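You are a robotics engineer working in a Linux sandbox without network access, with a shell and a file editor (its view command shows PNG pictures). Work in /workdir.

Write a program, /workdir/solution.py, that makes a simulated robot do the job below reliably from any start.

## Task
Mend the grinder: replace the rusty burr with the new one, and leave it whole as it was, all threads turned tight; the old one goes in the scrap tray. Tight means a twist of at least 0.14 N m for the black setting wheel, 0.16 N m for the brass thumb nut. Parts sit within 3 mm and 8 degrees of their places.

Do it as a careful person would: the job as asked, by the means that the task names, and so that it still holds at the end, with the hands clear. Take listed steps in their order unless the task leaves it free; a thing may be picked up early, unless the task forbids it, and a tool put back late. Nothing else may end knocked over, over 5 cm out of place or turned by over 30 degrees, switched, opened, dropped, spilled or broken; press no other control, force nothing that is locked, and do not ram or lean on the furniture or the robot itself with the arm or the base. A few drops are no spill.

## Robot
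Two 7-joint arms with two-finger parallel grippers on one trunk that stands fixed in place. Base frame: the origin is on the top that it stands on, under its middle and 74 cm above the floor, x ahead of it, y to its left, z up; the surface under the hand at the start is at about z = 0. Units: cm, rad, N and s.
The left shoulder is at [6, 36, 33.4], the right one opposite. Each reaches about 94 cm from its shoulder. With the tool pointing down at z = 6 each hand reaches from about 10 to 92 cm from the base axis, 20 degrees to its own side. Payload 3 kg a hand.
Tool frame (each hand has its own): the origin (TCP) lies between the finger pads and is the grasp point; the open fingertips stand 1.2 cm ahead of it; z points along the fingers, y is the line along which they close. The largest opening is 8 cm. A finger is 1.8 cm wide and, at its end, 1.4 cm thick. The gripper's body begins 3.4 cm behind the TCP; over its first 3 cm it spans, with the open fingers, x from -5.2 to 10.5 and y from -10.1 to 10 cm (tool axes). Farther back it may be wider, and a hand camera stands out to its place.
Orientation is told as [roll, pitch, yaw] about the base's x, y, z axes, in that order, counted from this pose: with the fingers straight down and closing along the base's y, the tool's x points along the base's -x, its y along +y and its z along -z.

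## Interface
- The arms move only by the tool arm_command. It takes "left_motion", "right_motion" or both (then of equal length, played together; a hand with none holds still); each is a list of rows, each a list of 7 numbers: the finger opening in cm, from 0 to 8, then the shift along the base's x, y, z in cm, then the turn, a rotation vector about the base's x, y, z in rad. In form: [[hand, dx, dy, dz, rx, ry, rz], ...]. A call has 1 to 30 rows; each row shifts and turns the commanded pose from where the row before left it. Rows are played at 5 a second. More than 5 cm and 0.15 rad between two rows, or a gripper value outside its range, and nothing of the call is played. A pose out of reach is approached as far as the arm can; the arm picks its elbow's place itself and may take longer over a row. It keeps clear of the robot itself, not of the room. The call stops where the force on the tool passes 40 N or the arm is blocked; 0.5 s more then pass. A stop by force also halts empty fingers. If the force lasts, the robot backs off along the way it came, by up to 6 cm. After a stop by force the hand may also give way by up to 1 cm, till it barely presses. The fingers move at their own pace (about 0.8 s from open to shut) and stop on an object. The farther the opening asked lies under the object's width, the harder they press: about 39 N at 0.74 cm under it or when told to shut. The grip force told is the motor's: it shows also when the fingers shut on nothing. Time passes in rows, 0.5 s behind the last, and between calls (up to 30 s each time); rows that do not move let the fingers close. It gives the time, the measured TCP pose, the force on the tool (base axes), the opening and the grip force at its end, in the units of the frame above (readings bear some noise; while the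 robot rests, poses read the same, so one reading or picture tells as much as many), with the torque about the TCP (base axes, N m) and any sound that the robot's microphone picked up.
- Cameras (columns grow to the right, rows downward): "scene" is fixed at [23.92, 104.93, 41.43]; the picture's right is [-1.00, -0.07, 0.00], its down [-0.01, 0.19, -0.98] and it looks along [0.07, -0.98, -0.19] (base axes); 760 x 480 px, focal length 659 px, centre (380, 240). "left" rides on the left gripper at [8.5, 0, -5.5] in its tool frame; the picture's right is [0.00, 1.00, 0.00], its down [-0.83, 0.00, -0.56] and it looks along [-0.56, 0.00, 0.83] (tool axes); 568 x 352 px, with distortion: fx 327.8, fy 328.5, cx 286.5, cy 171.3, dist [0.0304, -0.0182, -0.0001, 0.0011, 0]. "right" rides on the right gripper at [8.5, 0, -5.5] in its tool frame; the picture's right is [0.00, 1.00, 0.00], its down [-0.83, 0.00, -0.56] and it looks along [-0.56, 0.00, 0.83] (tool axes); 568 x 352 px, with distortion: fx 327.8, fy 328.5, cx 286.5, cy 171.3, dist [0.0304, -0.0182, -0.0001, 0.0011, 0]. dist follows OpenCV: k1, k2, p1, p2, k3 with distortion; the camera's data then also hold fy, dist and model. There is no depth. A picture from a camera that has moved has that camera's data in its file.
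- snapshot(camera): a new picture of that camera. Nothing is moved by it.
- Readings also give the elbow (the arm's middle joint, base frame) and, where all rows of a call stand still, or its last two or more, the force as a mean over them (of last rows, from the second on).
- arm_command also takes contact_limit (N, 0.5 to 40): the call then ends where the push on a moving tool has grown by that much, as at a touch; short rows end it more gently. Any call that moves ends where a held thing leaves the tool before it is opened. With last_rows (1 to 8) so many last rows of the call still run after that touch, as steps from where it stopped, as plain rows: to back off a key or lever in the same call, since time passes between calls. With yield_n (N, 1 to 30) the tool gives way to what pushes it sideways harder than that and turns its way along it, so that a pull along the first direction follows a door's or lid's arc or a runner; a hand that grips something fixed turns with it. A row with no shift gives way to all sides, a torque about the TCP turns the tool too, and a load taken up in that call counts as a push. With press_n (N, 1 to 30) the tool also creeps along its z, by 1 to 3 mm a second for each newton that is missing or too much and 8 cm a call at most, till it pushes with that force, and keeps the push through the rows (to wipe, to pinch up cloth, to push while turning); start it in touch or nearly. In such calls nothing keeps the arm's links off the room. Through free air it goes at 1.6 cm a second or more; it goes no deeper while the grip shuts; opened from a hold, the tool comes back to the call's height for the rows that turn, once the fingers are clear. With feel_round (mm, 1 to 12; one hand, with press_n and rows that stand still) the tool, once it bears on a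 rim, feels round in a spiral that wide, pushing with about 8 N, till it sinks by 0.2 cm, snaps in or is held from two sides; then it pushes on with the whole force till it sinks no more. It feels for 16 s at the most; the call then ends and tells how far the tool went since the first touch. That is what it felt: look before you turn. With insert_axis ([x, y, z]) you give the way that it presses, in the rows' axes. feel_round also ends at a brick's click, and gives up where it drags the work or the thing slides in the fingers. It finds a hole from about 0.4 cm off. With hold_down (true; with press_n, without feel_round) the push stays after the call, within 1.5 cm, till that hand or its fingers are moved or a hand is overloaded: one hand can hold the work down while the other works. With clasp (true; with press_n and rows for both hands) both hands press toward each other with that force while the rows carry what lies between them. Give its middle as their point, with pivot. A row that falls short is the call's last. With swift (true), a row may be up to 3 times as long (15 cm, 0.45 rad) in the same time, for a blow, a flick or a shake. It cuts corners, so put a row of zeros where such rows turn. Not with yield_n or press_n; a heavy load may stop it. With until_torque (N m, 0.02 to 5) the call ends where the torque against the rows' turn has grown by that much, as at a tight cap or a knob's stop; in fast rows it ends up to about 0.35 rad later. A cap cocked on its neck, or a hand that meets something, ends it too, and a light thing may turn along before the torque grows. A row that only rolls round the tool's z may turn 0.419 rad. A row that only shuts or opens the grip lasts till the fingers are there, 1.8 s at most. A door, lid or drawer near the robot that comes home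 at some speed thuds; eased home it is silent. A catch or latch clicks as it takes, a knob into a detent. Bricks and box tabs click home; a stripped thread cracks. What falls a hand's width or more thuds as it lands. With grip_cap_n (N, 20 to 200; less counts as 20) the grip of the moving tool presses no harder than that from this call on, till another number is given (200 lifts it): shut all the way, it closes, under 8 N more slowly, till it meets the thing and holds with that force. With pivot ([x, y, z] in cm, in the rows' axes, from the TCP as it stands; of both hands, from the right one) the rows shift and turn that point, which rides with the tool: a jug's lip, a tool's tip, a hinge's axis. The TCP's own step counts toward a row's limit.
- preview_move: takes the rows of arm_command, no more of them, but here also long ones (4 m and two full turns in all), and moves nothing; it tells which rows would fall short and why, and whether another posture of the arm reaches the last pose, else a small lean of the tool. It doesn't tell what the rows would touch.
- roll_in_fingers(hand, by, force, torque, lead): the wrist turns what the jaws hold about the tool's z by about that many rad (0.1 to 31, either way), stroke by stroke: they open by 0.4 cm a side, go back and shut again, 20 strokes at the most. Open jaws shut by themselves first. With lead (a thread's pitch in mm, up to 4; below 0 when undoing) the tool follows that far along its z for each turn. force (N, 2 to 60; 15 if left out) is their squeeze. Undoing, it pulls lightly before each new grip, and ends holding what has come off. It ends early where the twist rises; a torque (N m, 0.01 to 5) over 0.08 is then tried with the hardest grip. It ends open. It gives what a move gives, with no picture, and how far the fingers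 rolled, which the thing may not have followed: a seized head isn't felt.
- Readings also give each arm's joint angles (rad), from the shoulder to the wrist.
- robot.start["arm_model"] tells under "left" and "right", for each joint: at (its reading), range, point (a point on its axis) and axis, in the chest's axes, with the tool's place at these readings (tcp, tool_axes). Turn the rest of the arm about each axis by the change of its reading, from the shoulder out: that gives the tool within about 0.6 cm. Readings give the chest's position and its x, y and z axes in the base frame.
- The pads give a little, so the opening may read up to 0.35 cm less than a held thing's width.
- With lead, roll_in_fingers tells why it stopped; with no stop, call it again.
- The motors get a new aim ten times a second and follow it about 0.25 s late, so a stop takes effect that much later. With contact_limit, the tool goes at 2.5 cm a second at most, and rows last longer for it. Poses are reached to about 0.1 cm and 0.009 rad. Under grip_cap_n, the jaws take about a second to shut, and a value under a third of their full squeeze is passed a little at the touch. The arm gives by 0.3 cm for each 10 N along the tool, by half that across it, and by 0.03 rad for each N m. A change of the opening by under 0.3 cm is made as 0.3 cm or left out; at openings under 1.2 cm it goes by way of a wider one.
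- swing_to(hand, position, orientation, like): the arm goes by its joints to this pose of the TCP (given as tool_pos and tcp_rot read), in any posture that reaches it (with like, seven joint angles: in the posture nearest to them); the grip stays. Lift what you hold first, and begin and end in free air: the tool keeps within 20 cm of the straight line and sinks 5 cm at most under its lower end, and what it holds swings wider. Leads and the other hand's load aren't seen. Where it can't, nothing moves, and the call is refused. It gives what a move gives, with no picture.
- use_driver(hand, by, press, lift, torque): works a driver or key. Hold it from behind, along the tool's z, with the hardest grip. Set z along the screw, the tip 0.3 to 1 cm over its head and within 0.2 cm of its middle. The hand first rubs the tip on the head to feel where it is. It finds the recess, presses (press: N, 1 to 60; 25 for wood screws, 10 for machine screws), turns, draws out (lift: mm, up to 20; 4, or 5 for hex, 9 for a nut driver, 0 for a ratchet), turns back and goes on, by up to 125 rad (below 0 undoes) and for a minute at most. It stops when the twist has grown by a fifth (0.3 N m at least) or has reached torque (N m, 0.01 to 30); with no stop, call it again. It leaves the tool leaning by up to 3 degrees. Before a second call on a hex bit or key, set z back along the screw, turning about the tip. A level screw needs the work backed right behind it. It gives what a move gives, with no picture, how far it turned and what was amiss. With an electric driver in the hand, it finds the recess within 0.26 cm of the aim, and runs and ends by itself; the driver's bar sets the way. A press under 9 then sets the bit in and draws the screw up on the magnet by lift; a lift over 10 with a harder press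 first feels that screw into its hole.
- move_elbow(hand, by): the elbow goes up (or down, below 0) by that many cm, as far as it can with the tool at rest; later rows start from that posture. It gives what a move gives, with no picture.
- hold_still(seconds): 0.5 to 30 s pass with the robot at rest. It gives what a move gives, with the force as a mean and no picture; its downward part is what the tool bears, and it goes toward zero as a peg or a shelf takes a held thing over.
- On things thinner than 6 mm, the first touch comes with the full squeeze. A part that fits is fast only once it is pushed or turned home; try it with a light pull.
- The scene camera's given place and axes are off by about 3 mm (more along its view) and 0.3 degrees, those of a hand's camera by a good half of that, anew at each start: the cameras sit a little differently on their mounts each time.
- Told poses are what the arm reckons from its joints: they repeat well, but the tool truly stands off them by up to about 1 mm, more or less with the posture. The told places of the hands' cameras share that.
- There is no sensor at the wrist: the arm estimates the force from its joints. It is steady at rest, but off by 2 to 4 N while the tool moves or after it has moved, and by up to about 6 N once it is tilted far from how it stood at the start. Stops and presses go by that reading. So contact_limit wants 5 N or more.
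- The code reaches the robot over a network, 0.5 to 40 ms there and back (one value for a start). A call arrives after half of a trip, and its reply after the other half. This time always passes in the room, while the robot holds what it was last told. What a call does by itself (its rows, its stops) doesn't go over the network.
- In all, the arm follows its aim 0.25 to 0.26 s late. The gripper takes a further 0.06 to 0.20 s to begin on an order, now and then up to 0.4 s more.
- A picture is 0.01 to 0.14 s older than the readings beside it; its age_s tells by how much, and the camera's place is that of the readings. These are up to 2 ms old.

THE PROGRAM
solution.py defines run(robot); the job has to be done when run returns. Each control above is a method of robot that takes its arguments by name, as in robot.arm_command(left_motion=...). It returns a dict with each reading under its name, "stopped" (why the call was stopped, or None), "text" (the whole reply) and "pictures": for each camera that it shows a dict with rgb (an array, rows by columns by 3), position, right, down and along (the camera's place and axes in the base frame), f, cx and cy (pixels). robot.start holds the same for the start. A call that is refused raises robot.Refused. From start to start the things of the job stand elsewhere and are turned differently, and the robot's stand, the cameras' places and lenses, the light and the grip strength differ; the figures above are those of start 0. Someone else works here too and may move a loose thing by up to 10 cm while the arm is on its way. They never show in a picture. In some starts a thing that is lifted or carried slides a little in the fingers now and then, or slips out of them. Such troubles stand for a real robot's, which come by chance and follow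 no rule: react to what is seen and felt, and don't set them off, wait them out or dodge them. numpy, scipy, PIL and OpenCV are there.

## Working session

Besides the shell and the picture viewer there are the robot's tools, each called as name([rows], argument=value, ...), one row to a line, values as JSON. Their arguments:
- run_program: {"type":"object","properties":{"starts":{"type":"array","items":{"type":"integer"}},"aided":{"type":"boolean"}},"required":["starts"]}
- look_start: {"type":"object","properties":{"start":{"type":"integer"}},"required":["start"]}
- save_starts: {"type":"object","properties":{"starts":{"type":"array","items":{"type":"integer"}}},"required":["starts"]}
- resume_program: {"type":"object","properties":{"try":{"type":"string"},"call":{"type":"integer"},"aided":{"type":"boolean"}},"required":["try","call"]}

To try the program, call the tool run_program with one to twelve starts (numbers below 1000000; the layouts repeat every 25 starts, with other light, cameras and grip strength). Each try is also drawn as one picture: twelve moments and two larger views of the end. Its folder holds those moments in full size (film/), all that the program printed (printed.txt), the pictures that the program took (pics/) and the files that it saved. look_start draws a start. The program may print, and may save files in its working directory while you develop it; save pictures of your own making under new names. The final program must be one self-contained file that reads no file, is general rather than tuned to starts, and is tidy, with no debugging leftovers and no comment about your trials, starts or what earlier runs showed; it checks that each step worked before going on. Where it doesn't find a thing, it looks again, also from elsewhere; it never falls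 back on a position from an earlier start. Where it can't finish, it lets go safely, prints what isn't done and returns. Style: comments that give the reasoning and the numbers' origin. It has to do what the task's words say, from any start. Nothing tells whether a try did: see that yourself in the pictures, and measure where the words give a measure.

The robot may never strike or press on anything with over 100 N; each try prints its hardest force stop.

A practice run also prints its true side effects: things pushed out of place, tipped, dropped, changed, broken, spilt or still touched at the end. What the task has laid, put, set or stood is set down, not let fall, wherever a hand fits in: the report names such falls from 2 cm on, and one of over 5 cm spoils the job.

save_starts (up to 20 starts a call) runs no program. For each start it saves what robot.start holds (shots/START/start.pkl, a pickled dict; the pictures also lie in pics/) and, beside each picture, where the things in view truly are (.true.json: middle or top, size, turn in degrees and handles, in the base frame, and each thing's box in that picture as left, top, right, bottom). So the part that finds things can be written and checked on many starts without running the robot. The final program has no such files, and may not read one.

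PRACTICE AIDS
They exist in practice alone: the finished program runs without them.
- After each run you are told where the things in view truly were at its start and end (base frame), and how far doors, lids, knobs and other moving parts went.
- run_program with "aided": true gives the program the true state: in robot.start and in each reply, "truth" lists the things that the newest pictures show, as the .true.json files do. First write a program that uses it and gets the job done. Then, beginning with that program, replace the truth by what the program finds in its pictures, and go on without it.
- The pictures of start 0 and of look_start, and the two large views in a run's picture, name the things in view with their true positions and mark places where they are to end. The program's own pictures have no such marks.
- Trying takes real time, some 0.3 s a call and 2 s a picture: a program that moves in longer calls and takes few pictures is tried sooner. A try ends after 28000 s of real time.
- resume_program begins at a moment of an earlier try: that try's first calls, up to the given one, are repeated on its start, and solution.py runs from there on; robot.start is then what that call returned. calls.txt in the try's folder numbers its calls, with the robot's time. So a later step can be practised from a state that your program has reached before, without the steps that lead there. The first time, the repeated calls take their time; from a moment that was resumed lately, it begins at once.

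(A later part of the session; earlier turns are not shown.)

```bash
cd /workdir; ls; ls dev dev/src; wc -l dev/src/* dev/*.py; cat dev/build.sh
```

```text
__pycache__
dev
pics
runs
shots
solution.py
start0
summary.txt
v
dev:
aid.py
base0.py
build.sh
data.py
dbg.py
e1.py
e10.py
e11.py
e12.py
e13.py
e14.py
e15.py
e2.py
e3.py
e4.py
e5.py
e6.py
e7.py
e8.py
e9.py
mock.py
mocks.sh
mont.py
src
survey_only.py
t_survey.py
vt.py

dev/src:
a_head.py
b_shapes.py
c_vision.py
cz_table.py
d_arm.py
e_job.py
    54 dev/src/a_head.py
   172 dev/src/b_shapes.py
   233 dev/src/c_vision.py
    50 dev/src/cz_table.py
   290 dev/src/d_arm.py
   557 dev/src/e_job.py
   106 dev/aid.py
    51 dev/base0.py
    14 dev/data.py
     8 dev/dbg.py
    17 dev/e1.py
    24 dev/e10.py
    26 dev/e11.py
    23 dev/e12.py
    23 dev/e13.py
    13 dev/e14.py
    13 dev/e15.py
    12 dev/e2.py
     9 dev/e3.py
    21 dev/e4.py
    27 dev/e5.py
    30 dev/e6.py
    15 dev/e7.py
    16 dev/e8.py
    29 dev/e9.py
    81 dev/mock.py
    16 dev/mont.py
    11 dev/survey_only.py
    30 dev/t_survey.py
    53 dev/vt.py
  2024 total
#!/bin/bash
# usage: build.sh [extra files]  -> /workdir/solution.py
cd /workdir/dev
cat src/[a-z]*_*.py "$@" > ../solution.py && python3 -m py_compile ../solution.py && wc -l ../solution.py
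```

```bash
cd /workdir; cat dev/src/a_head.py dev/src/b_shapes.py
```

```text
"""Mend the spice grinder: change its rusty burr for the new one.

From the top down the shaft carries a thumb nut, the crank, the setting wheel, the hopper and
the burr.  They are taken off in that order and stood on the table, the rusty burr goes into
the scrap tray, and the stack is built up again on the new burr and screwed tight.

Lengths are in cm, angles in rad, forces in N and twists in N m, all in the base frame.
"""
from dataclasses import dataclass

import cv2
import numpy as np
from scipy import ndimage
from scipy.linalg import block_diag
from scipy.spatial import ConvexHull
from scipy.spatial.transform import Rotation

UP = np.array([0.0, 0.0, 1.0])
TURN = 2 * np.pi


class Stuck(Exception):
    """The job cannot go on."""


class Lost(Exception):
    """A part is not where it should be: in the fingers, or at its last known place."""


class NoWay(Lost):
    """An arm cannot get to where it was meant to go."""


def turn_about(axis, angle):
    return Rotation.from_rotvec(np.asarray(axis, float) * angle).as_matrix()


def heading(angle):
    return np.array([np.cos(angle), np.sin(angle), 0.0])


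def wrap(angle, period=TURN):
    return (angle + period / 2) % period - period / 2


def unit(vector):
    return vector / max(np.linalg.norm(vector), 1e-9)


def apart(a, b):
    """Distance between two points as seen from above."""
    return float(np.hypot(a[0] - b[0], a[1] - b[1]))


# ------------------------------------------------------------------------------------------------
# The things: their measured shapes and how each is handled
# ------------------------------------------------------------------------------------------------

def circle(radius, z, x=0.0, count=32):
    angles = np.arange(count) * TURN / count
    return np.column_stack([x + radius * np.cos(angles), radius * np.sin(angles), np.full(count, float(z))])


def oblong(x0, x1, half, z, cut=0.0):
    """The corners of a level rectangle, cut off by so much."""
    side = [(x0, half - cut), (x0 + cut, half), (x1 - cut, half), (x1, half - cut)]
    return np.array([(x, y, z) for x, y in side] + [(x, -y, z) for x, y in side[::-1]], float)


def square(half, z, cut=0.0):
    return oblong(-half, half, half, z, cut)


def lathe(*profile, x=0.0):
    """A round piece, from (radius, height) pairs."""
    return [circle(radius, z, x) for radius, z in profile]


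def slab(half, z0, z1, bevel=0.0):
    """A square piece with bevelled edges."""
    return [square(half - bevel, z0), square(half, z0 + bevel, bevel),
            square(half, z1 - bevel, bevel), square(half - bevel, z1)]


def along_loop(loop, spacing, measure=None):
    """Evenly spaced points on a closed line, and the way the line runs at each.

    The spacing is taken along measure, another drawing of the same line, if that is given.
    """
    measure = loop if measure is None else measure
    lengths = np.linalg.norm(np.roll(measure, -1, 0) - measure, axis=1)
    ends = np.cumsum(lengths)
    count = int(np.clip(ends[-1] / spacing, 8, 300))
    marks = (np.arange(count) + 0.5) * ends[-1] / count
    side = np.searchsorted(ends, marks)
    runs = (np.roll(loop, -1, 0) - loop)[side]
    return loop[side] + runs * (1 - (ends[side] - marks) / lengths[side])[:, None], runs


class Shape:
    """A thing's form in its own axes, with the origin under its middle and z along its axis.

    pieces: convex pieces, each a list of level loops; their outlines show as edges in a picture.
    rims:   further loops that show as edges.
    marks:  (colour, weight, points): what colour a picture has, or lacks, where the points fall.
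    """

    def __init__(self, pieces, rims=(), marks=()):
        self.pieces, self.rims, self.marks = list(pieces), list(rims), list(marks)
        self.corners = [np.vstack(piece) for piece in pieces]
        self.faces = [np.unique(ConvexHull(corners).equations.round(3), axis=0) for corners in self.corners]
        layers = [layer for piece in pieces for low, high in zip(piece, piece[1:])
                  for layer in np.linspace(low, high, int(abs(high[0, 2] - low[0, 2]) / 1.5) + 2)]
        points = np.vstack([along_loop(layer, 0.7)[0] for layer in layers])
        self.cloud = points[np.unique(np.round(points / 0.5), axis=0, return_index=True)[1]]

    def carrying(self, other, height, yaw):
        """This shape with another one on its axis."""
        moved = lambda points: points @ turn_about(UP, yaw).T + height * UP
        return Shape(self.pieces + [[moved(loop) for loop in piece] for piece in other.pieces],
                     self.rims + [moved(rim) for rim in other.rims],
                     self.marks + [(colour, weight / 2, moved(points)) for colour, weight, points in other.marks if colour == 'brass'])


def dots(radius, z, x=0.0):
    return circle(radius, z, x, 10)


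def frame(half, z):
    return along_loop(square(half, z), half / 2)[0]


SHAFT_TOP = 16.6
BODY = Shape([slab(6.0, 0, 0.8, 0.15), slab(5.0, 0.8, 6.5), slab(5.5, 6.5, 7.1, 0.15),
              lathe((0.4, 7.1), (0.4, 13.6), (0.25, SHAFT_TOP))],
             marks=[('grey', 1.0, frame(4.7, 7.1)), ('grey', -0.7, frame(6.8, 7.1)), ('wood', 0.3, dots(11.5, 0))])
TRAY = Shape([[square(5.2, 0, 0.6), square(5.5, 2.2, 0.6)]],
             marks=[('blue', 1.0, frame(4.5, 1.5)), ('blue', -0.7, frame(6.5, 1.5))])
BOARD = Shape([slab(5.0, 0, 0.9)], [square(4.6, 0.9)],
              marks=[('grey', 1.0, frame(4.2, 0.6)), ('grey', -0.7, frame(6.0, 0.6)), ('wood', 0.3, frame(6.0, 0.6))])
NUT = Shape([lathe((1.1, 0), (1.22, 0.15), (1.22, 0.9), (1.05, 1.25), (0.6, 1.58), (0.2, 1.68))],
            marks=[('brass', 1.0, dots(0.7, 0.9)), ('brass', -0.6, dots(2.3, 0.9))])
WHEEL = Shape([lathe((1.55, 0), (1.55, 1.3))], [circle(1.55, 1.3), circle(0.42, 1.3)],
              marks=[('dark', 1.0, dots(1.0, 0.7)), ('dark', -0.6, dots(2.6, 0.7))])
BURR_PIECES = [lathe((1.5, 0), (1.65, 0.4), (1.6, 1.0), (1.3, 1.9), (0.95, 2.6))]
BURR_RIMS = [circle(0.95, 2.6), circle(0.45, 2.6)]
BURR = Shape(BURR_PIECES, BURR_RIMS, marks=[('grey', 1.0, dots(0.7, 2.6))])
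RUSTY = Shape(BURR_PIECES, BURR_RIMS, marks=[('rust', 1.0, dots(1.0, 1.3)), ('rust', -0.6, dots(3.0, 1.3))])
HOPPER = Shape([lathe((2.3, 0), (2.3, 3.2)), lathe((2.3, 3.2), (2.85, 4.6), (2.85, 5.9))],
               [circle(2.85, 5.9), circle(2.55, 5.9), circle(1.0, 5.9), oblong(1.0, 2.5, 0.42, 5.9), oblong(-2.5, -1.0, 0.42, 5.9)],
               marks=[('brass', 1.0, np.vstack([dots(2.3, 5.3), dots(1.5, 2.5)])), ('brass', -0.6, dots(5.0, 3.0))])
CRANK = Shape([lathe((1.03, 0), (1.03, 1.3)), [oblong(0.8, 7.7, 0.6, 0.3), oblong(0.8, 7.7, 0.6, 0.7)],
               lathe((0.6, 0.7), (0.7, 1.6), x=7.05), lathe((0.7, 1.6), (1.2, 2.3), (1.15, 3.5), (0.6, 4.0), x=7.05)],
              [circle(1.03, 1.3), square(0.3, 1.3)],
              marks=[('grey', 1.0, np.vstack([dots(0.6, 1.0), np.linspace((1.5, 0, 0.6), (5.5, 0, 0.6), 10)])),
                     ('grey', -0.6, oblong(-2.5, 6, 2.3, 0.6, 2.0))])


@dataclass(eq=False)
class Thing:
    name: str
    shape: Shape
    place: np.ndarray = None
    turn: np.ndarray = None

    @property
    def yaw(self):
        return float(np.arctan2(self.turn[1, 0], self.turn[0, 0]))

    @property
    def tilt(self):
        return float(np.arccos(np.clip(self.turn[2, 2], -1, 1)))

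    @property
    def middle(self):
        return self.world((self.shape.cloud.min(0) + self.shape.cloud.max(0)) / 2)

    def stand(self, place, yaw=0.0):
        self.place, self.turn = np.array(place, float), turn_about(UP, yaw)

    def world(self, points):
        return self.place + points @ self.turn.T


@dataclass(eq=False)
class Part(Thing):
    seat: float = 0.0
    grip: float = 0.0
    width: float = 0.0
    opening: float = 0.0
    lean: float = 0.0
    holds: tuple = ()
    pitch: float = 0.0
    entry: float = 0.0
    tight: float = 0.0
    squeeze: float = 40.0
    mounted: bool = True
    in_hand: tuple = None

    def hold(self, tool):
        """Note where the part sits in the axes of a tool that grips it as it stands."""
        self.in_hand = (self.place - tool.tcp) @ tool.turn, tool.turn.T @ self.turn

    def follow(self, tool):
        self.place, self.turn = tool.tcp + tool.turn @ self.in_hand[0], tool.turn @ self.in_hand[1]

    def held_cloud(self):
        return self.in_hand[0] + self.shape.cloud @ self.in_hand[1].T

    def upright_lean(self):
        """The lean of the hand at which the held part stands upright."""
        x, _, z = self.in_hand[1][:, 2]
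        return float(np.arctan2(x, -z))


def make_parts():
    leaning = np.radians(44)
    behind = np.radians([0, 8, -8, 15, -15])
    return (Part('thumb nut', NUT, seat=15.6, grip=1.3, width=2.42, opening=4.4, pitch=0.08, entry=0.5, tight=0.16),
            Part('crank', CRANK, seat=14.3, grip=1.35, width=2.05, opening=4.0, holds=(*behind, *(np.pi + behind[::-1]))),
            Part('setting wheel', WHEEL, seat=13.0, grip=1.35, width=3.08, opening=5.0, pitch=0.125, entry=0.52, tight=0.14, squeeze=30.0),
            Part('hopper', HOPPER, seat=7.1, grip=6.5, width=5.7, opening=7.7, holds=tuple(np.arange(36) * TURN / 36)),
            Part('rusty burr', RUSTY, seat=7.7, grip=1.75, width=3.3, opening=5.0, lean=leaning),
            Part('new burr', BURR, seat=7.7, grip=1.8, width=3.3, opening=5.0, lean=leaning, mounted=False))
```

```bash
cd /workdir; cat dev/src/c_vision.py dev/src/cz_table.py
```

```text
# ------------------------------------------------------------------------------------------------
# Seeing
# ------------------------------------------------------------------------------------------------

COLOURS = ('wood', 'brass', 'rust', 'blue', 'grey', 'dark', 'glare')
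WOOD_TINT = np.array([0.32, 0.43])  # log(red / green) and log(green / blue) of the table in white light


def finger(side, width):
    """One finger in the tool's axes, drawn a little stout, as it only serves to hide things."""
    loops = [(1.05, -0.1, 1.55, 1.3), (1.05, -0.1, 1.75, -1.0), (1.3, 0.0, 3.2, -3.4)]
    return [np.array([(x * half, side * (width / 2 + y), z) for x, y in ((-1, y0), (1, y0), (1, y1), (-1, y1))])
            for half, y0, y1, z in loops]


def sample(image, pixels):
    """The image between its pixels; zero outside it."""
    flat = np.zeros((-(-pixels[..., 0].size // 1000) * 1000, 2), np.float32)  # OpenCV wants short rows
    flat[:pixels[..., 0].size] = pixels.reshape(-1, 2)
    values = cv2.remap(image, flat.reshape(-1, 1000, 2), None, cv2.INTER_LINEAR)
    return values.reshape(len(flat), *image.shape[2:])[:pixels[..., 0].size].reshape(pixels.shape[:-1] + image.shape[2:])


class View:
    """A picture from a hand's camera, freed of the lens's distortion and sorted into colours and edges."""

    def __init__(self, picture, arm):
        self.focal = np.array([picture['f'], picture.get('fy', picture['f'])])
        self.centre = np.array([picture['cx'], picture['cy']])
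        self.told = np.array(picture['position']), np.array([picture[axis] for axis in ('right', 'down', 'along')]).T
        self.mount = arm.mount
        width = arm.reading('width')
        self.fingers = Thing('fingers', Shape([finger(-1, width), finger(1, width)]), arm.tcp, arm.turn)
        lens = np.array([[self.focal[0], 0, self.centre[0]], [0, self.focal[1], self.centre[1]], [0, 0, 1]])
        maps = cv2.initUndistortRectifyMap(lens, np.array(picture.get('dist', [0.0] * 5)), None, lens,
                                           picture['rgb'].shape[1::-1], cv2.CV_32FC1)
        self.rgb = cv2.remap(picture['rgb'].astype(np.float32), *maps, cv2.INTER_LINEAR, borderMode=cv2.BORDER_REPLICATE)
        self.clear = 1 - self.cover([self.fingers])
        self.clear[:3] = self.clear[-3:] = self.clear[:, :3] = self.clear[:, -3:] = 0
        self.sort_colours(arm)
        self.find_edges()

    def sort_colours(self, arm):
        rgb = cv2.GaussianBlur(self.rgb, (0, 0), 1.0)
        tint = -np.diff(np.log(rgb + 6), axis=2)  # the 6 keeps the grain of dark spots out of it
        woody = (np.abs(tint - WOOD_TINT) < [0.2, 0.3]).all(2) & (self.clear > 0)
        if arm.cast is None:  # the first picture is mostly of the table, and gives the camera's cast
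            arm.cast = np.median(tint[woody], axis=0) - WOOD_TINT
        warm, yellow = np.moveaxis(tint - arm.cast, 2, 0)
        light = rgb[..., 1] / (np.median(rgb[woody][:, 1]) if woody.sum() > 2000 else 140)
        glare = rgb.min(2) > 215
        brass = (yellow > 0.85) | ((yellow > 0.5) & (yellow > 3 * warm))
        rust = (warm > 0.52) & ~brass
        blue = (warm < -0.17) & (yellow < -0.12)
        grey = (np.abs(warm) < 0.15) & (np.abs(yellow) < 0.2) & ~blue
        dark = (grey & (light < 0.85)) | ((light < 0.25) & ~brass & ~rust & (yellow < 0.3))
        wood = (warm > 0.12) & (yellow > 0.12) & ~(brass | rust | grey | dark)
        masks = (wood, brass, rust, blue, grey | dark, dark, glare)
        self.colours = {name: mask * self.clear for name, mask in zip(COLOURS, masks)}

    def find_edges(self):
        """The colour gradients' products, in shares of the local brightness, so that shade does no harm."""
        rgb = cv2.GaussianBlur(self.rgb, (0, 0), 0.8)
        level = cv2.GaussianBlur(self.rgb.mean(2), (0, 0), 7) + 25
        across, down = (cv2.Scharr(rgb, -1, *way, scale=1 / 32) / level[..., None] for way in ((1, 0), (0, 1)))
        self.gradients = np.dstack([(across ** 2).mean(2), (across * down).mean(2), (down ** 2).mean(2)])

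    def camera(self):
        """The camera's place and axes, with what has been learnt about its mount."""
        place, axes = self.told
        return place + axes @ self.mount[:3], axes @ turn_about(self.mount[3:], 1)

    def project(self, points):
        place, axes = self.camera()
        local = (points - place) @ axes
        return local[..., :2] / np.maximum(local[..., 2:], 0.5) * self.focal + self.centre

    def hull(self, corners):
        return corners[cv2.convexHull(self.project(corners).astype(np.float32), returnPoints=False)[:, 0]]

    def cover(self, things, margin=0):
        """The part of the picture that the things take up."""
        mask = np.zeros(self.rgb.shape[:2], np.uint8)
        for thing in things:
            for corners in thing.shape.corners:
                cv2.fillConvexPoly(mask, np.round(self.project(self.hull(thing.world(corners)))).astype(np.int32), 1)
        return cv2.dilate(mask, np.ones((2 * margin + 1,) * 2, np.uint8)).astype(np.float32)

    def hidden(self, points, things):
        """Whether the ray to each point runs through one of the things, by more than a graze."""
        eye = self.camera()[0]
        hidden = np.zeros(len(points), bool)
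        for thing in things:
            start, rays = (eye - thing.place) @ thing.turn, (points - eye) @ thing.turn
            for faces in thing.shape.faces:
                outside, slopes = faces[:, :3] @ start + faces[:, 3] + 0.03, rays @ faces[:, :3].T + 1e-9
                crossings = -outside / slopes
                entry = np.where(slopes < 0, crossings, 0).max(1)
                hidden |= entry < np.where(slopes > 0, crossings, 1).min(1).clip(max=1)
        return hidden

    def outline(self, thing, others):
        """Points, 3 pixels apart, on the edges that a thing should show here, and the edges' normals."""
        loops = [self.hull(thing.world(corners)) for corners in thing.shape.corners]
        loops += [thing.world(rim) for rim in thing.shape.rims]
        points, runs = map(np.vstack, zip(*(along_loop(loop, 3, self.project(loop)) for loop in loops)))
        pixels = self.project(points)
        normals = (self.project(points + 1e-3 * runs) - pixels) @ [[0, -1], [1, 0]]
        shown = np.flatnonzero(sample(self.clear, pixels) > 0.99)
        shown = shown[~self.hidden(points[shown], [thing, *others])]
        return points[shown], normals[shown] / np.linalg.norm(normals[shown], axis=1, keepdims=True)

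    def edge_strength(self, pixels, normals):
        """From 0 to 1, how sharply the picture changes along the normals and not across them."""
        xx, xy, yy = np.moveaxis(sample(self.gradients, pixels), -1, 0)
        x, y = np.moveaxis(normals, -1, 0)
        lengthwise = xx * x * x + 2 * xy * x * y + yy * y * y
        excess = np.sqrt(np.abs(lengthwise)) - np.sqrt(np.abs(xx + yy - lengthwise))
        excess = np.maximum(excess, 0) * sample(self.clear, pixels)
        return excess / (excess + 0.03)  # the wood's grain stays under 0.015, a part's edge is over 0.04


def colour_scores(shape, views, places, turn, others=()):
    """How well the pictures' colours suit a shape at each of the places; what others cover does not count."""
    clears = [view.clear * (1 - view.cover(others, 2)) for view in views]
    scores = 0.0
    for colour, weight, points in shape.marks:
        found = seen = 0.0
        for view, clear in zip(views, clears):
            pixels = view.project(places[:, None] + points @ turn.T)
            found = found + sample(view.colours[colour] * clear, pixels).mean(1)
            seen = seen + sample(clear, pixels).mean(1)
        scores = scores + weight * found / (seen + 0.2)  # so that a glimpse counts for less than a full view
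    return scores


def peaks(scores, places, count, spacing):
    """The indices of the best places that lie at least so far apart."""
    scores, best = scores.copy(), []
    while len(best) < count and scores.max() > -np.inf:
        best.append(np.argmax(scores))
        scores[np.hypot(*(places[:, :2] - places[best[-1], :2]).T) < spacing] = -np.inf
    return best


def on_level(shift, turn=0.0):
    """The slack of a thing that stands on a level face."""
    return np.diag([shift, shift, 0, 0, 0, turn])[[0, 1, 5] if turn else [0, 1]]


def fit(thing, views, slack, others=(), learn_mount=False):
    """Move a thing till its edges lie on those of the pictures; gives how well they do, from 0 to 1.

    slack has a row (shift, turn) for each way in which the thing may be off, sized by how far.
    With learn_mount, the camera's place on its hand is set right along with it.
    """
    mount, free = views[0].mount, len(slack)
    if learn_mount:  # the task gives about 2 mm and 0.2 degrees
        slack = block_diag(slack, np.diag([0.2] * 3 + [0.004] * 3))
    start = thing.place, thing.turn, mount.copy()

    def put(amounts):
        change = amounts @ slack
        thing.place, thing.turn = start[0] + change[:3], turn_about(change[3:6], 1) @ start[1]
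        if learn_mount:
            mount[:] = start[2] + change[6:]

    amounts, quality = np.zeros(len(slack)), 0.0
    dice = np.random.default_rng(0)
    for spread in (1.0, 0.25, 0.0, 0.0):
        outlines = [(view, *view.outline(thing, others)) for view in views]
        outlines = [(view, (points - thing.place) @ thing.turn, normals) for view, points, normals in outlines if len(points)]
        if sum(len(points) for _, points, _ in outlines) < 12:
            return 0.0

        # How far each edge point moves along its normal for each way of being off ...
        def offsets(amounts):
            put(amounts)
            return np.concatenate([(view.project(thing.world(points)) * normals).sum(1) for view, points, normals in outlines])
        moves = np.column_stack([offsets(amounts + 0.01 * way) for way in np.eye(len(slack))])
        moves = 100 * (moves - offsets(amounts)[:, None])
        # ... and the picture's edges along that normal, in steps of half a pixel.
        reach = min(spread * np.abs(moves).sum(1).max(), 40) + 5
        steps = np.arange(-2 * int(reach), 2 * int(reach) + 1) / 2
        edges = np.vstack([view.edge_strength(view.project(thing.world(points))[:, None] + steps[:, None] * normals[:, None], normals[:, None])
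                           for view, points, normals in outlines])
        rows = np.arange(len(edges))
        at = lambda table, shifts: table[rows, np.clip(np.round(2 * (shifts - steps[0])).astype(int), 0, len(steps) - 1)]

        change = np.zeros(len(slack))
        if spread:  # try many poses at once, as the nearest edge need not be the right one
            trials = np.zeros((2000, len(slack)))
            trials[1:, :free] = dice.uniform(-spread, spread, (1999, free))
            scores = at(ndimage.gaussian_filter1d(edges, 2.0), trials @ moves.T).mean(1)
            change = trials[np.argmax(scores - 0.02 * ((amounts + trials) ** 2).sum(1))]
        for _ in range(8):  # each point is drawn toward the strong edges within a pixel or two of it
            pull = edges ** 4 * np.exp(-0.5 * ((steps - (moves @ change)[:, None]) / 1.3) ** 2)
            mass = pull.sum(1) + 1e-9
            weighted = moves.T * (mass / (mass + 0.2))
            change = np.linalg.solve(weighted @ moves + 4 * np.eye(len(slack)), weighted @ (pull @ steps / mass) - 4 * amounts)
        amounts = amounts + change
        put(amounts)
        quality = at(edges, moves @ change).sum() / (len(edges) + 5)
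    return quality


def find(thing, views, places, turns, others=(), tries=2):
    """Set a thing where the pictures show it best, among the places and turns; gives that merit.

    Its colours pick the likely places and its edges decide among them.
    """
    size = np.ptp(thing.shape.cloud[:, 1])
    scores = np.array([colour_scores(thing.shape, views, places, turn, others) for turn in turns])
    found = []
    for index in peaks(scores.max(0), places, tries, size / 2):
        thing.place, thing.turn = places[index], turns[np.argmax(scores[:, index])]
        edges = fit(thing, views, on_level(1.3, 0.2 * (len(turns) > 1)), others)
        colours = colour_scores(thing.shape, views, thing.place[None], thing.turn, others)[0]
        found.append((edges + 0.5 * colours, thing.place, thing.turn))
    merit, thing.place, thing.turn = max(found, key=lambda item: item[0])
    return merit


def grid(middle, reach, step, z=0.0):
    """Places on a level disc."""
    offsets = np.arange(-reach, reach + 1e-6, step)
    return np.array([(middle[0] + x, middle[1] + y, z) for x in offsets for y in offsets if np.hypot(x, y) <= reach])


def level_turns(period, step=np.radians(15)):
    return [turn_about(UP, yaw) for yaw in np.arange(0, period - 1e-6, step)]


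class Table:
    """Where the table top is free, on a grid of 1 cm.  All else counts as a wall."""

    CORNER = np.array([-14.0, -70.0])
    SIZE = (98, 141)
    WALL = 42.0  # as high as the tallest thing on the counter behind

    def __init__(self, views):
        self.cells = np.dstack([*(np.indices(self.SIZE) + self.CORNER[:, None, None]), np.zeros(self.SIZE)])
        self.views = views
        bare = np.any([sample(self.bare(view), view.project(self.cells)) > 0.5 for view in views], axis=0)
        # The counter is of wood too, but its side parts it from the top on which the robot stands.
        patches, _ = ndimage.label(ndimage.binary_opening(bare, np.ones((3, 3))))
        near = patches[(patches > 0) & (np.linalg.norm(self.cells, axis=2) < 45)]
        self.top = patches == np.argmax(np.bincount(near, minlength=2))
        self.wall_in([], [])

    @staticmethod
    def bare(view):
        """The wood in a picture, with the lamps' glare on it."""
        wood = view.colours['wood'] > 0
        holes, count = ndimage.label(ndimage.binary_fill_holes(wood) & ~wood)
        shade = ndimage.mean(view.colours['dark'] + view.colours['blue'], holes, np.arange(count + 1))
        return (wood | ((holes > 0) & (shade[holes] < 0.1))).astype(np.float32)

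    def wall_in(self, things, posts):
        """Leave as wall only what neither the things, which may move, nor the robot's posts account for."""
        strange, covered = np.zeros((2, *self.SIZE), bool)
        for view in self.views:
            pixels = view.project(self.cells)
            shown, behind = sample(view.clear, pixels) > 0.5, sample(view.cover(things, 6), pixels) > 0
            strange |= shown & ~behind
            covered |= shown & behind
        free = self.top | (covered & ~strange)
        for post in posts:
            free |= np.linalg.norm(self.cells[..., :2] - post[:2], axis=2) < 17
        free |= ~ndimage.binary_opening(~free, np.ones((3, 3)))
        self.gaps = ndimage.distance_transform_edt(free)
        face = self.cells[~free & ndimage.binary_dilation(free)][::2]
        roof = self.cells[::4, ::4][~free[::4, ::4]]
        self.walls = np.vstack([face + z * UP for z in np.arange(2, self.WALL + 1, 4)] + [roof + self.WALL * UP])

    def places(self, step=1):
        """The places on the top, and those that things on it may hide."""
        return self.cells[::step, ::step][ndimage.distance_transform_edt(~self.top)[::step, ::step] < 9]

    def gap(self, points):
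        return ndimage.map_coordinates(self.gaps, (points[:, :2] - self.CORNER).T, order=1)
```

```bash
cd /workdir; cat dev/src/d_arm.py
```

```text
# ------------------------------------------------------------------------------------------------
# Arms
# ------------------------------------------------------------------------------------------------

TOOL_DOWN = np.diag([-1.0, 1.0, -1.0])  # the tool's axes at roll = pitch = yaw = 0
ROW_TURN = 0.14  # a row may turn 0.15 rad ...
ROW_ROLL = 0.418  # ... or 0.419 rad if it only rolls about the tool's z
CALL_ROWS = 30


@dataclass
class Pose:
    """A pose of the tool.  Its fingers always close along a level line.

    yaw is the heading of the side that faces away from the camera; it counts on past a half
    turn, as the wrist does.  lean tips the gripper's body toward that side and so lifts the camera.
    """
    tcp: np.ndarray
    yaw: float
    lean: float = 0.0

    @property
    def turn(self):
        return turn_about(UP, self.yaw) @ turn_about([0, 1, 0], self.lean) @ TOOL_DOWN

    def near(self, other):
        return np.linalg.norm(self.tcp - other.tcp) + abs(self.yaw - other.yaw) + abs(self.lean - other.lean) < 0.01

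    def shifted(self, shift):
        return Pose(self.tcp + shift, self.yaw, self.lean)

    def at_height(self, z):
        return self.shifted((z - self.tcp[2]) * UP)


class Arm:
    """One arm: its readings, what it can reach, and its moves."""

    def __init__(self, robot, side):
        self.robot, self.side = robot, side
        self.outward = 1.0 if side == 'left' else -1.0
        self.reply = robot.start
        self.load = None  # the part in the fingers
        self.mount = np.zeros(6)  # shift and turn by which the camera sits off its told place
        self.cast = None  # the camera's colour cast
        self.opening = min(self.reading('width'), 8.0)
        model = robot.start['arm_model'][side]
        shoulder, elbow, wrist = np.array(model['point'])[[0, 3, 4]]
        tool_z = self.turn[:, 2]
        self.shoulder = shoulder + robot.start['chest position']
        self.upper_arm = np.linalg.norm(elbow - shoulder)
        self.forearm = np.linalg.norm(wrist - elbow)
        self.hand_length = (model['tcp'] - wrist) @ tool_z
        self.wrist_offset = np.linalg.norm(np.cross(model['tcp'] - wrist, tool_z))
        self.roll_middle = np.mean(model['range'][6])
        self.roll_span = np.ptp(model['range'][6]) / 2
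        self.resume()

    def reading(self, name):
        return self.reply[f'{self.side}_{name}']

    @property
    def tcp(self):
        return np.array(self.reading('tool_pos'))

    @property
    def turn(self):
        return Rotation.from_euler('xyz', self.reading('tcp_rot')).as_matrix() @ TOOL_DOWN

    def resume(self):
        """Count on from the measured pose, as the robot does after a stop."""
        self.aim = self.tcp, self.turn
        x, y, z = self.turn.T
        yaw = np.arctan2(-y[0], y[1])
        self.pose = self.make_pose(self.tcp, yaw, np.arctan2(x[2], -z[2]))

    def bearing(self, point):
        return np.arctan2(point[1] - self.shoulder[1], point[0] - self.shoulder[0])

    def middle_yaw(self, point):
        """The yaw that has joint 7 in the middle of its range."""
        return self.bearing(point) + self.outward * self.roll_middle

    def make_pose(self, tcp, yaw, lean=0.0):
        """The pose with its yaw counted the way round that the wrist can get there."""
        middle = self.middle_yaw(tcp)
        return Pose(np.array(tcp, float), middle + wrap(yaw - middle), lean)

    def posture(self, pose):
        """Roughly: elbow, wrist and flange with the elbow up, and the least slack of the joints (rad).

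        The wrist's centre lies beside the tool's axis, toward the forearm, and the forearm's
        slope follows from the wrist's centre; a few rounds settle both.  Joint 6 bends 0.58 rad
        past straight, so the wrist keeps its side till the forearm is about that much steeper.
        """
        x, _, z = pose.turn.T
        flange = pose.tcp - self.hand_length * z
        along = heading(self.bearing(flange))
        for _ in range(4):
            beside = unit(along - (along @ z) * z)
            wrist = flange - self.wrist_offset * beside
            span = np.linalg.norm(wrist - self.shoulder)
            corner = (span ** 2 + self.forearm ** 2 - self.upper_arm ** 2) / (2 * span * self.forearm)
            slope = np.arcsin((wrist[2] - self.shoulder[2]) / span) - np.arccos(np.clip(corner, -1, 1))
            out = heading(self.bearing(wrist))
            along = np.cos(slope + 0.3) * out + np.sin(slope + 0.3) * UP
        elbow = wrist - self.forearm * (np.cos(slope) * out + np.sin(slope) * UP)
        roll = -self.outward * np.arctan2(np.cross(beside, -x) @ z, -beside @ x)
        slack = min(self.roll_span - abs(wrap(roll - self.roll_middle)),
                    np.arccos(np.clip(along @ z, -1, 1)) - 0.1,  # joint 6's stop
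                    (span - 21) / 10,  # the elbow's stop, at about 20 cm from the shoulder
                    (self.upper_arm + self.forearm - 0.7 - span) / 6)  # stretched out
        return np.array([elbow, wrist, flange]), slack

    def line(self, goal, step):
        """Poses on the straight way from the last asked pose to the goal."""
        start = self.pose
        swing = np.hypot(goal.yaw - start.yaw, goal.lean - start.lean)
        count = int(max(np.linalg.norm(goal.tcp - start.tcp) / step, swing / ROW_TURN)) + 1
        return [Pose(start.tcp + k * (goal.tcp - start.tcp), start.yaw + k * (goal.yaw - start.yaw),
                     start.lean + k * (goal.lean - start.lean))
                for k in np.arange(1, count + 1) / count]

    def arc(self, start, goal, step=4.0):
        """Poses on a curve round the shoulder; unlike a line it never cuts in toward the arm."""
        a, b = (np.array([apart(p.tcp, self.shoulder), self.bearing(p.tcp), p.tcp[2], p.yaw, p.lean])
                for p in (start, goal))
        length = np.linalg.norm((b - a)[:3] * [1, max(a[0], b[0]), 1])
        count = int(max(length / step, np.linalg.norm((b - a)[3:]) / ROW_TURN)) + 1
        foot = self.shoulder * [1, 1, 0]
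        return [Pose(foot + reach * heading(bearing) + z * UP, yaw, lean)
                for reach, bearing, z, yaw, lean in np.linspace(a, b, count + 1)[1:]]

    def rows(self, poses):
        """Rows through the poses, rounded as the robot rounds them, and the aim they end at."""
        (tcp, turn), rows = self.aim, []
        for pose in poses:
            shift = np.round(pose.tcp - tcp, 2)
            swing = np.round(Rotation.from_matrix(pose.turn @ turn.T).as_rotvec(), 3)
            tcp, turn = tcp + shift, turn_about(swing, 1) @ turn
            rows.append([self.opening, *shift, *swing])
        return rows, (tcp, turn)

    def can_play(self, poses):
        """Ask the robot whether it could follow the poses; it knows its own body best."""
        poses = poses[::-(len(poses) // CALL_ROWS + 1)][::-1]
        reply = self.robot.preview_move(**{f'{self.side}_motion': np.array(self.rows(poses)[0]).tolist()})
        return f'{self.side} hand would fall short' not in reply

    def command(self, rows, **options):
        """Play rows; True if they ran to their end.  Raises Lost if the load has gone."""
        self.reply = self.robot.arm_command(**{f'{self.side}_motion': np.array(rows, float).tolist()}, **options)
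        stopped = self.reply['stopped']
        if stopped or 'press_n' in options:
            self.resume()
        if self.load and self.reading('width') < self.load.width / 2:
            lost, self.load = self.load, None
            raise Lost(f'the {lost.name} slipped out of the fingers')
        return not stopped

    def play(self, poses, **options):
        for first in range(0, len(poses), CALL_ROWS):
            batch = poses[first:first + CALL_ROWS]
            rows, self.aim = self.rows(batch)
            self.pose = batch[-1]
            if not self.command(rows, **options):
                return False
        return True

    def move(self, goal, step=3.0, **options):
        return self.play(self.line(goal, step), **options)

    def shift(self, by, step=3.0, **options):
        return self.move(self.pose.shifted(by), step, **options)

    def settle(self, goal):
        """Go to a pose close by, and trim off the millimetre by which the arm may miss it."""
        self.move(goal, 1.0)
        for _ in range(2):
            miss = goal.tcp - self.tcp
            if np.linalg.norm(miss[:2]) < 0.025 and abs(miss[2]) < 0.06:
                break
            self.shift(miss)

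    def square_up(self):
        """Keep the upright tool where it is, and turn the shoulder to face it."""
        like = self.reading('joint angles')
        like = [-self.outward * self.bearing(self.tcp), -0.2, 0.0, like[3], 0.0, like[5] - 0.2, 0.0]
        self.reply = self.robot.swing_to(hand=self.side, position=self.reading('tool_pos'),
                                         orientation=self.reading('tcp_rot'), like=like)
        self.resume()

    def look(self):
        return View(self.robot.snapshot(camera=self.side)['pictures'][self.side], self)

    def open(self, opening):
        self.load, self.opening = None, opening
        self.command([[opening] + [0] * 6])

    def shut(self, squeeze):
        """Shut the fingers with at most that force; gives the width of what they hold."""
        self.opening = 0.0
        self.command([[0] * 7], grip_cap_n=squeeze)
        return self.reading('width')

    def roll(self, yaw, rise=0.0):
        """Roll the upright tool about its own axis to a yaw, in the longest rows allowed."""
        count = int(abs(yaw - self.pose.yaw) / ROW_ROLL) + 1
        turns = np.diff(np.round(np.linspace(0, yaw - self.pose.yaw, count + 1), 3))
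        rises = np.diff(np.round(np.linspace(0, rise, count + 1), 2))
        self.aim = self.aim[0] + rises.sum() * UP, turn_about(UP, turns.sum()) @ self.aim[1]
        self.pose = Pose(self.pose.tcp + rises.sum() * UP, self.pose.yaw + turns.sum())
        return self.command([[self.opening, 0, 0, dz, 0, 0, a] for dz, a in zip(rises, turns)])

    def feel_down(self, reach, force):
        """Press the load down and feel round in a spiral (reach in mm) till it finds its hole."""
        self.command([[0] * 7] * 2, press_n=force, feel_round=reach, insert_axis=[0, 0, -1])


def hand_boxes(opening):
    """The gripper as boxes in the tool's axes: rows of (lower corner, upper corner)."""
    gap = opening / 2
    boxes = [[(-2.1, -10.2, -5.0), (2.1, 10.2, -3.4)],  # the palm's narrow front
             [(-3.2, -10.4, -10.5), (3.2, 10.4, -4.8)],  # its body
             [(-5.2, -3.0, -10.0), (-3.0, 3.0, -4.3)],  # the box on its back
             [(7.0, -2.5, -9.0), (10.6, 2.5, -3.6)],  # the camera
             [(3.0, -2.5, -11.5), (9.5, 2.5, -6.5)]]  # the camera's bracket
    for side in (-1, 1):
        for thick, z0, z1 in ((1.4, -1.0, 1.2), (2.7, -3.4, -1.0)):  # a finger's end and its root
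            y0, y1 = sorted([side * gap, side * (gap + thick)])
            boxes.append([(-0.95, y0, z0), (0.95, y1, z1)])
    return np.array(boxes)


def trunk_balls(arms):
    """The robot's post and the arms' bases as balls: rows of (x, y, z, radius)."""
    balls = [(0, 0, 3, 5.2), (1.5, 0, 9, 5), (-6, 0, 10, 5)]
    balls += [(-0.23 * (z - 10), 0, z, 3.2) for z in range(14, 80, 4)]
    for arm in arms:
        x, y, top = arm.shoulder
        balls += [(x, y, 2, 9), (x - 9, y, 2, 9), (x, y, 10, 7), (x, y, 15, 6), (x, y, 20, 6), (x, y, 25, 6)]
        side = heading(arm.bearing(arm.tcp) + np.pi / 2)
        balls += [(*(arm.shoulder + k * side), 7) for k in (-6.5, 0, 6.5)]
    return np.array(balls, float)


class Room:
    """How much room one arm has at a pose, among balls that stand for all else."""

    CORNERS = np.array([(i, j, k) for i in (-1, 1) for j in (-1, 1) for k in (-1, 1)])
    PLENTY = 4.0

    def __init__(self, arm, balls, opening, load=None):
        boxes = hand_boxes(opening)
        self.corners = (boxes.mean(1)[:, None] + self.CORNERS * np.ptp(boxes, axis=1)[:, None] / 2).reshape(-1, 3)
        self.bodies = [(np.zeros(3), np.eye(3), boxes)]  # place and axes on the tool, and boxes in those axes
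        if load:
            self.bodies.append((*load.in_hand, np.array([[corners.min(0), corners.max(0)] for corners in load.shape.corners])))
        self.arm, self.balls = arm, balls

    def clearance(self, pose):
        """The least gap to anything, in cm; below zero if the pose is out of reach."""
        (elbow, wrist, flange), slack = self.arm.posture(pose)
        turn = pose.turn
        if slack < 0.1 or pose.tcp[2] + (self.corners @ turn[2]).min() < -0.05:
            return -1.0
        centres, radii = self.balls[:, :3], self.balls[:, 3]
        gaps = [self.PLENTY]
        near = np.linalg.norm(centres - pose.tcp, axis=1) - radii < 21
        for place, axes, boxes in self.bodies if near.any() else ():
            local = (((centres[near] - pose.tcp) @ turn - place) @ axes)[:, None]
            outside = np.maximum(np.maximum(boxes[:, 0] - local, local - boxes[:, 1]), 0)
            gaps.append((np.sqrt((outside ** 2).sum(2).min(1)) - radii[near]).min())
        z = turn[:, 2]
        for a, b, thick in ((pose.tcp - 15 * z, flange - 4 * z, 5.5), (flange, wrist, 6.0), (wrist, elbow, 6.0)):
            share = np.clip((centres - a) @ (b - a) / ((b - a) @ (b - a)), 0, 1)
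            gaps.append((np.linalg.norm(centres - a - share[:, None] * (b - a), axis=1) - radii).min() - thick)
        return min(gaps)

    def merit(self, pose):
        """Rates a pose to work at, coming from above: room counts first, then slack in the joints."""
        gap = self.clearance(pose)
        for rise in (4, 8):
            if gap > 0.2:
                gap = min(gap, self.clearance(pose.shifted(rise * UP)))
        if gap <= 0.2:
            return -np.inf
        return 2 * np.sqrt(gap) + 3 * min(self.arm.posture(pose)[1], 0.6)
```

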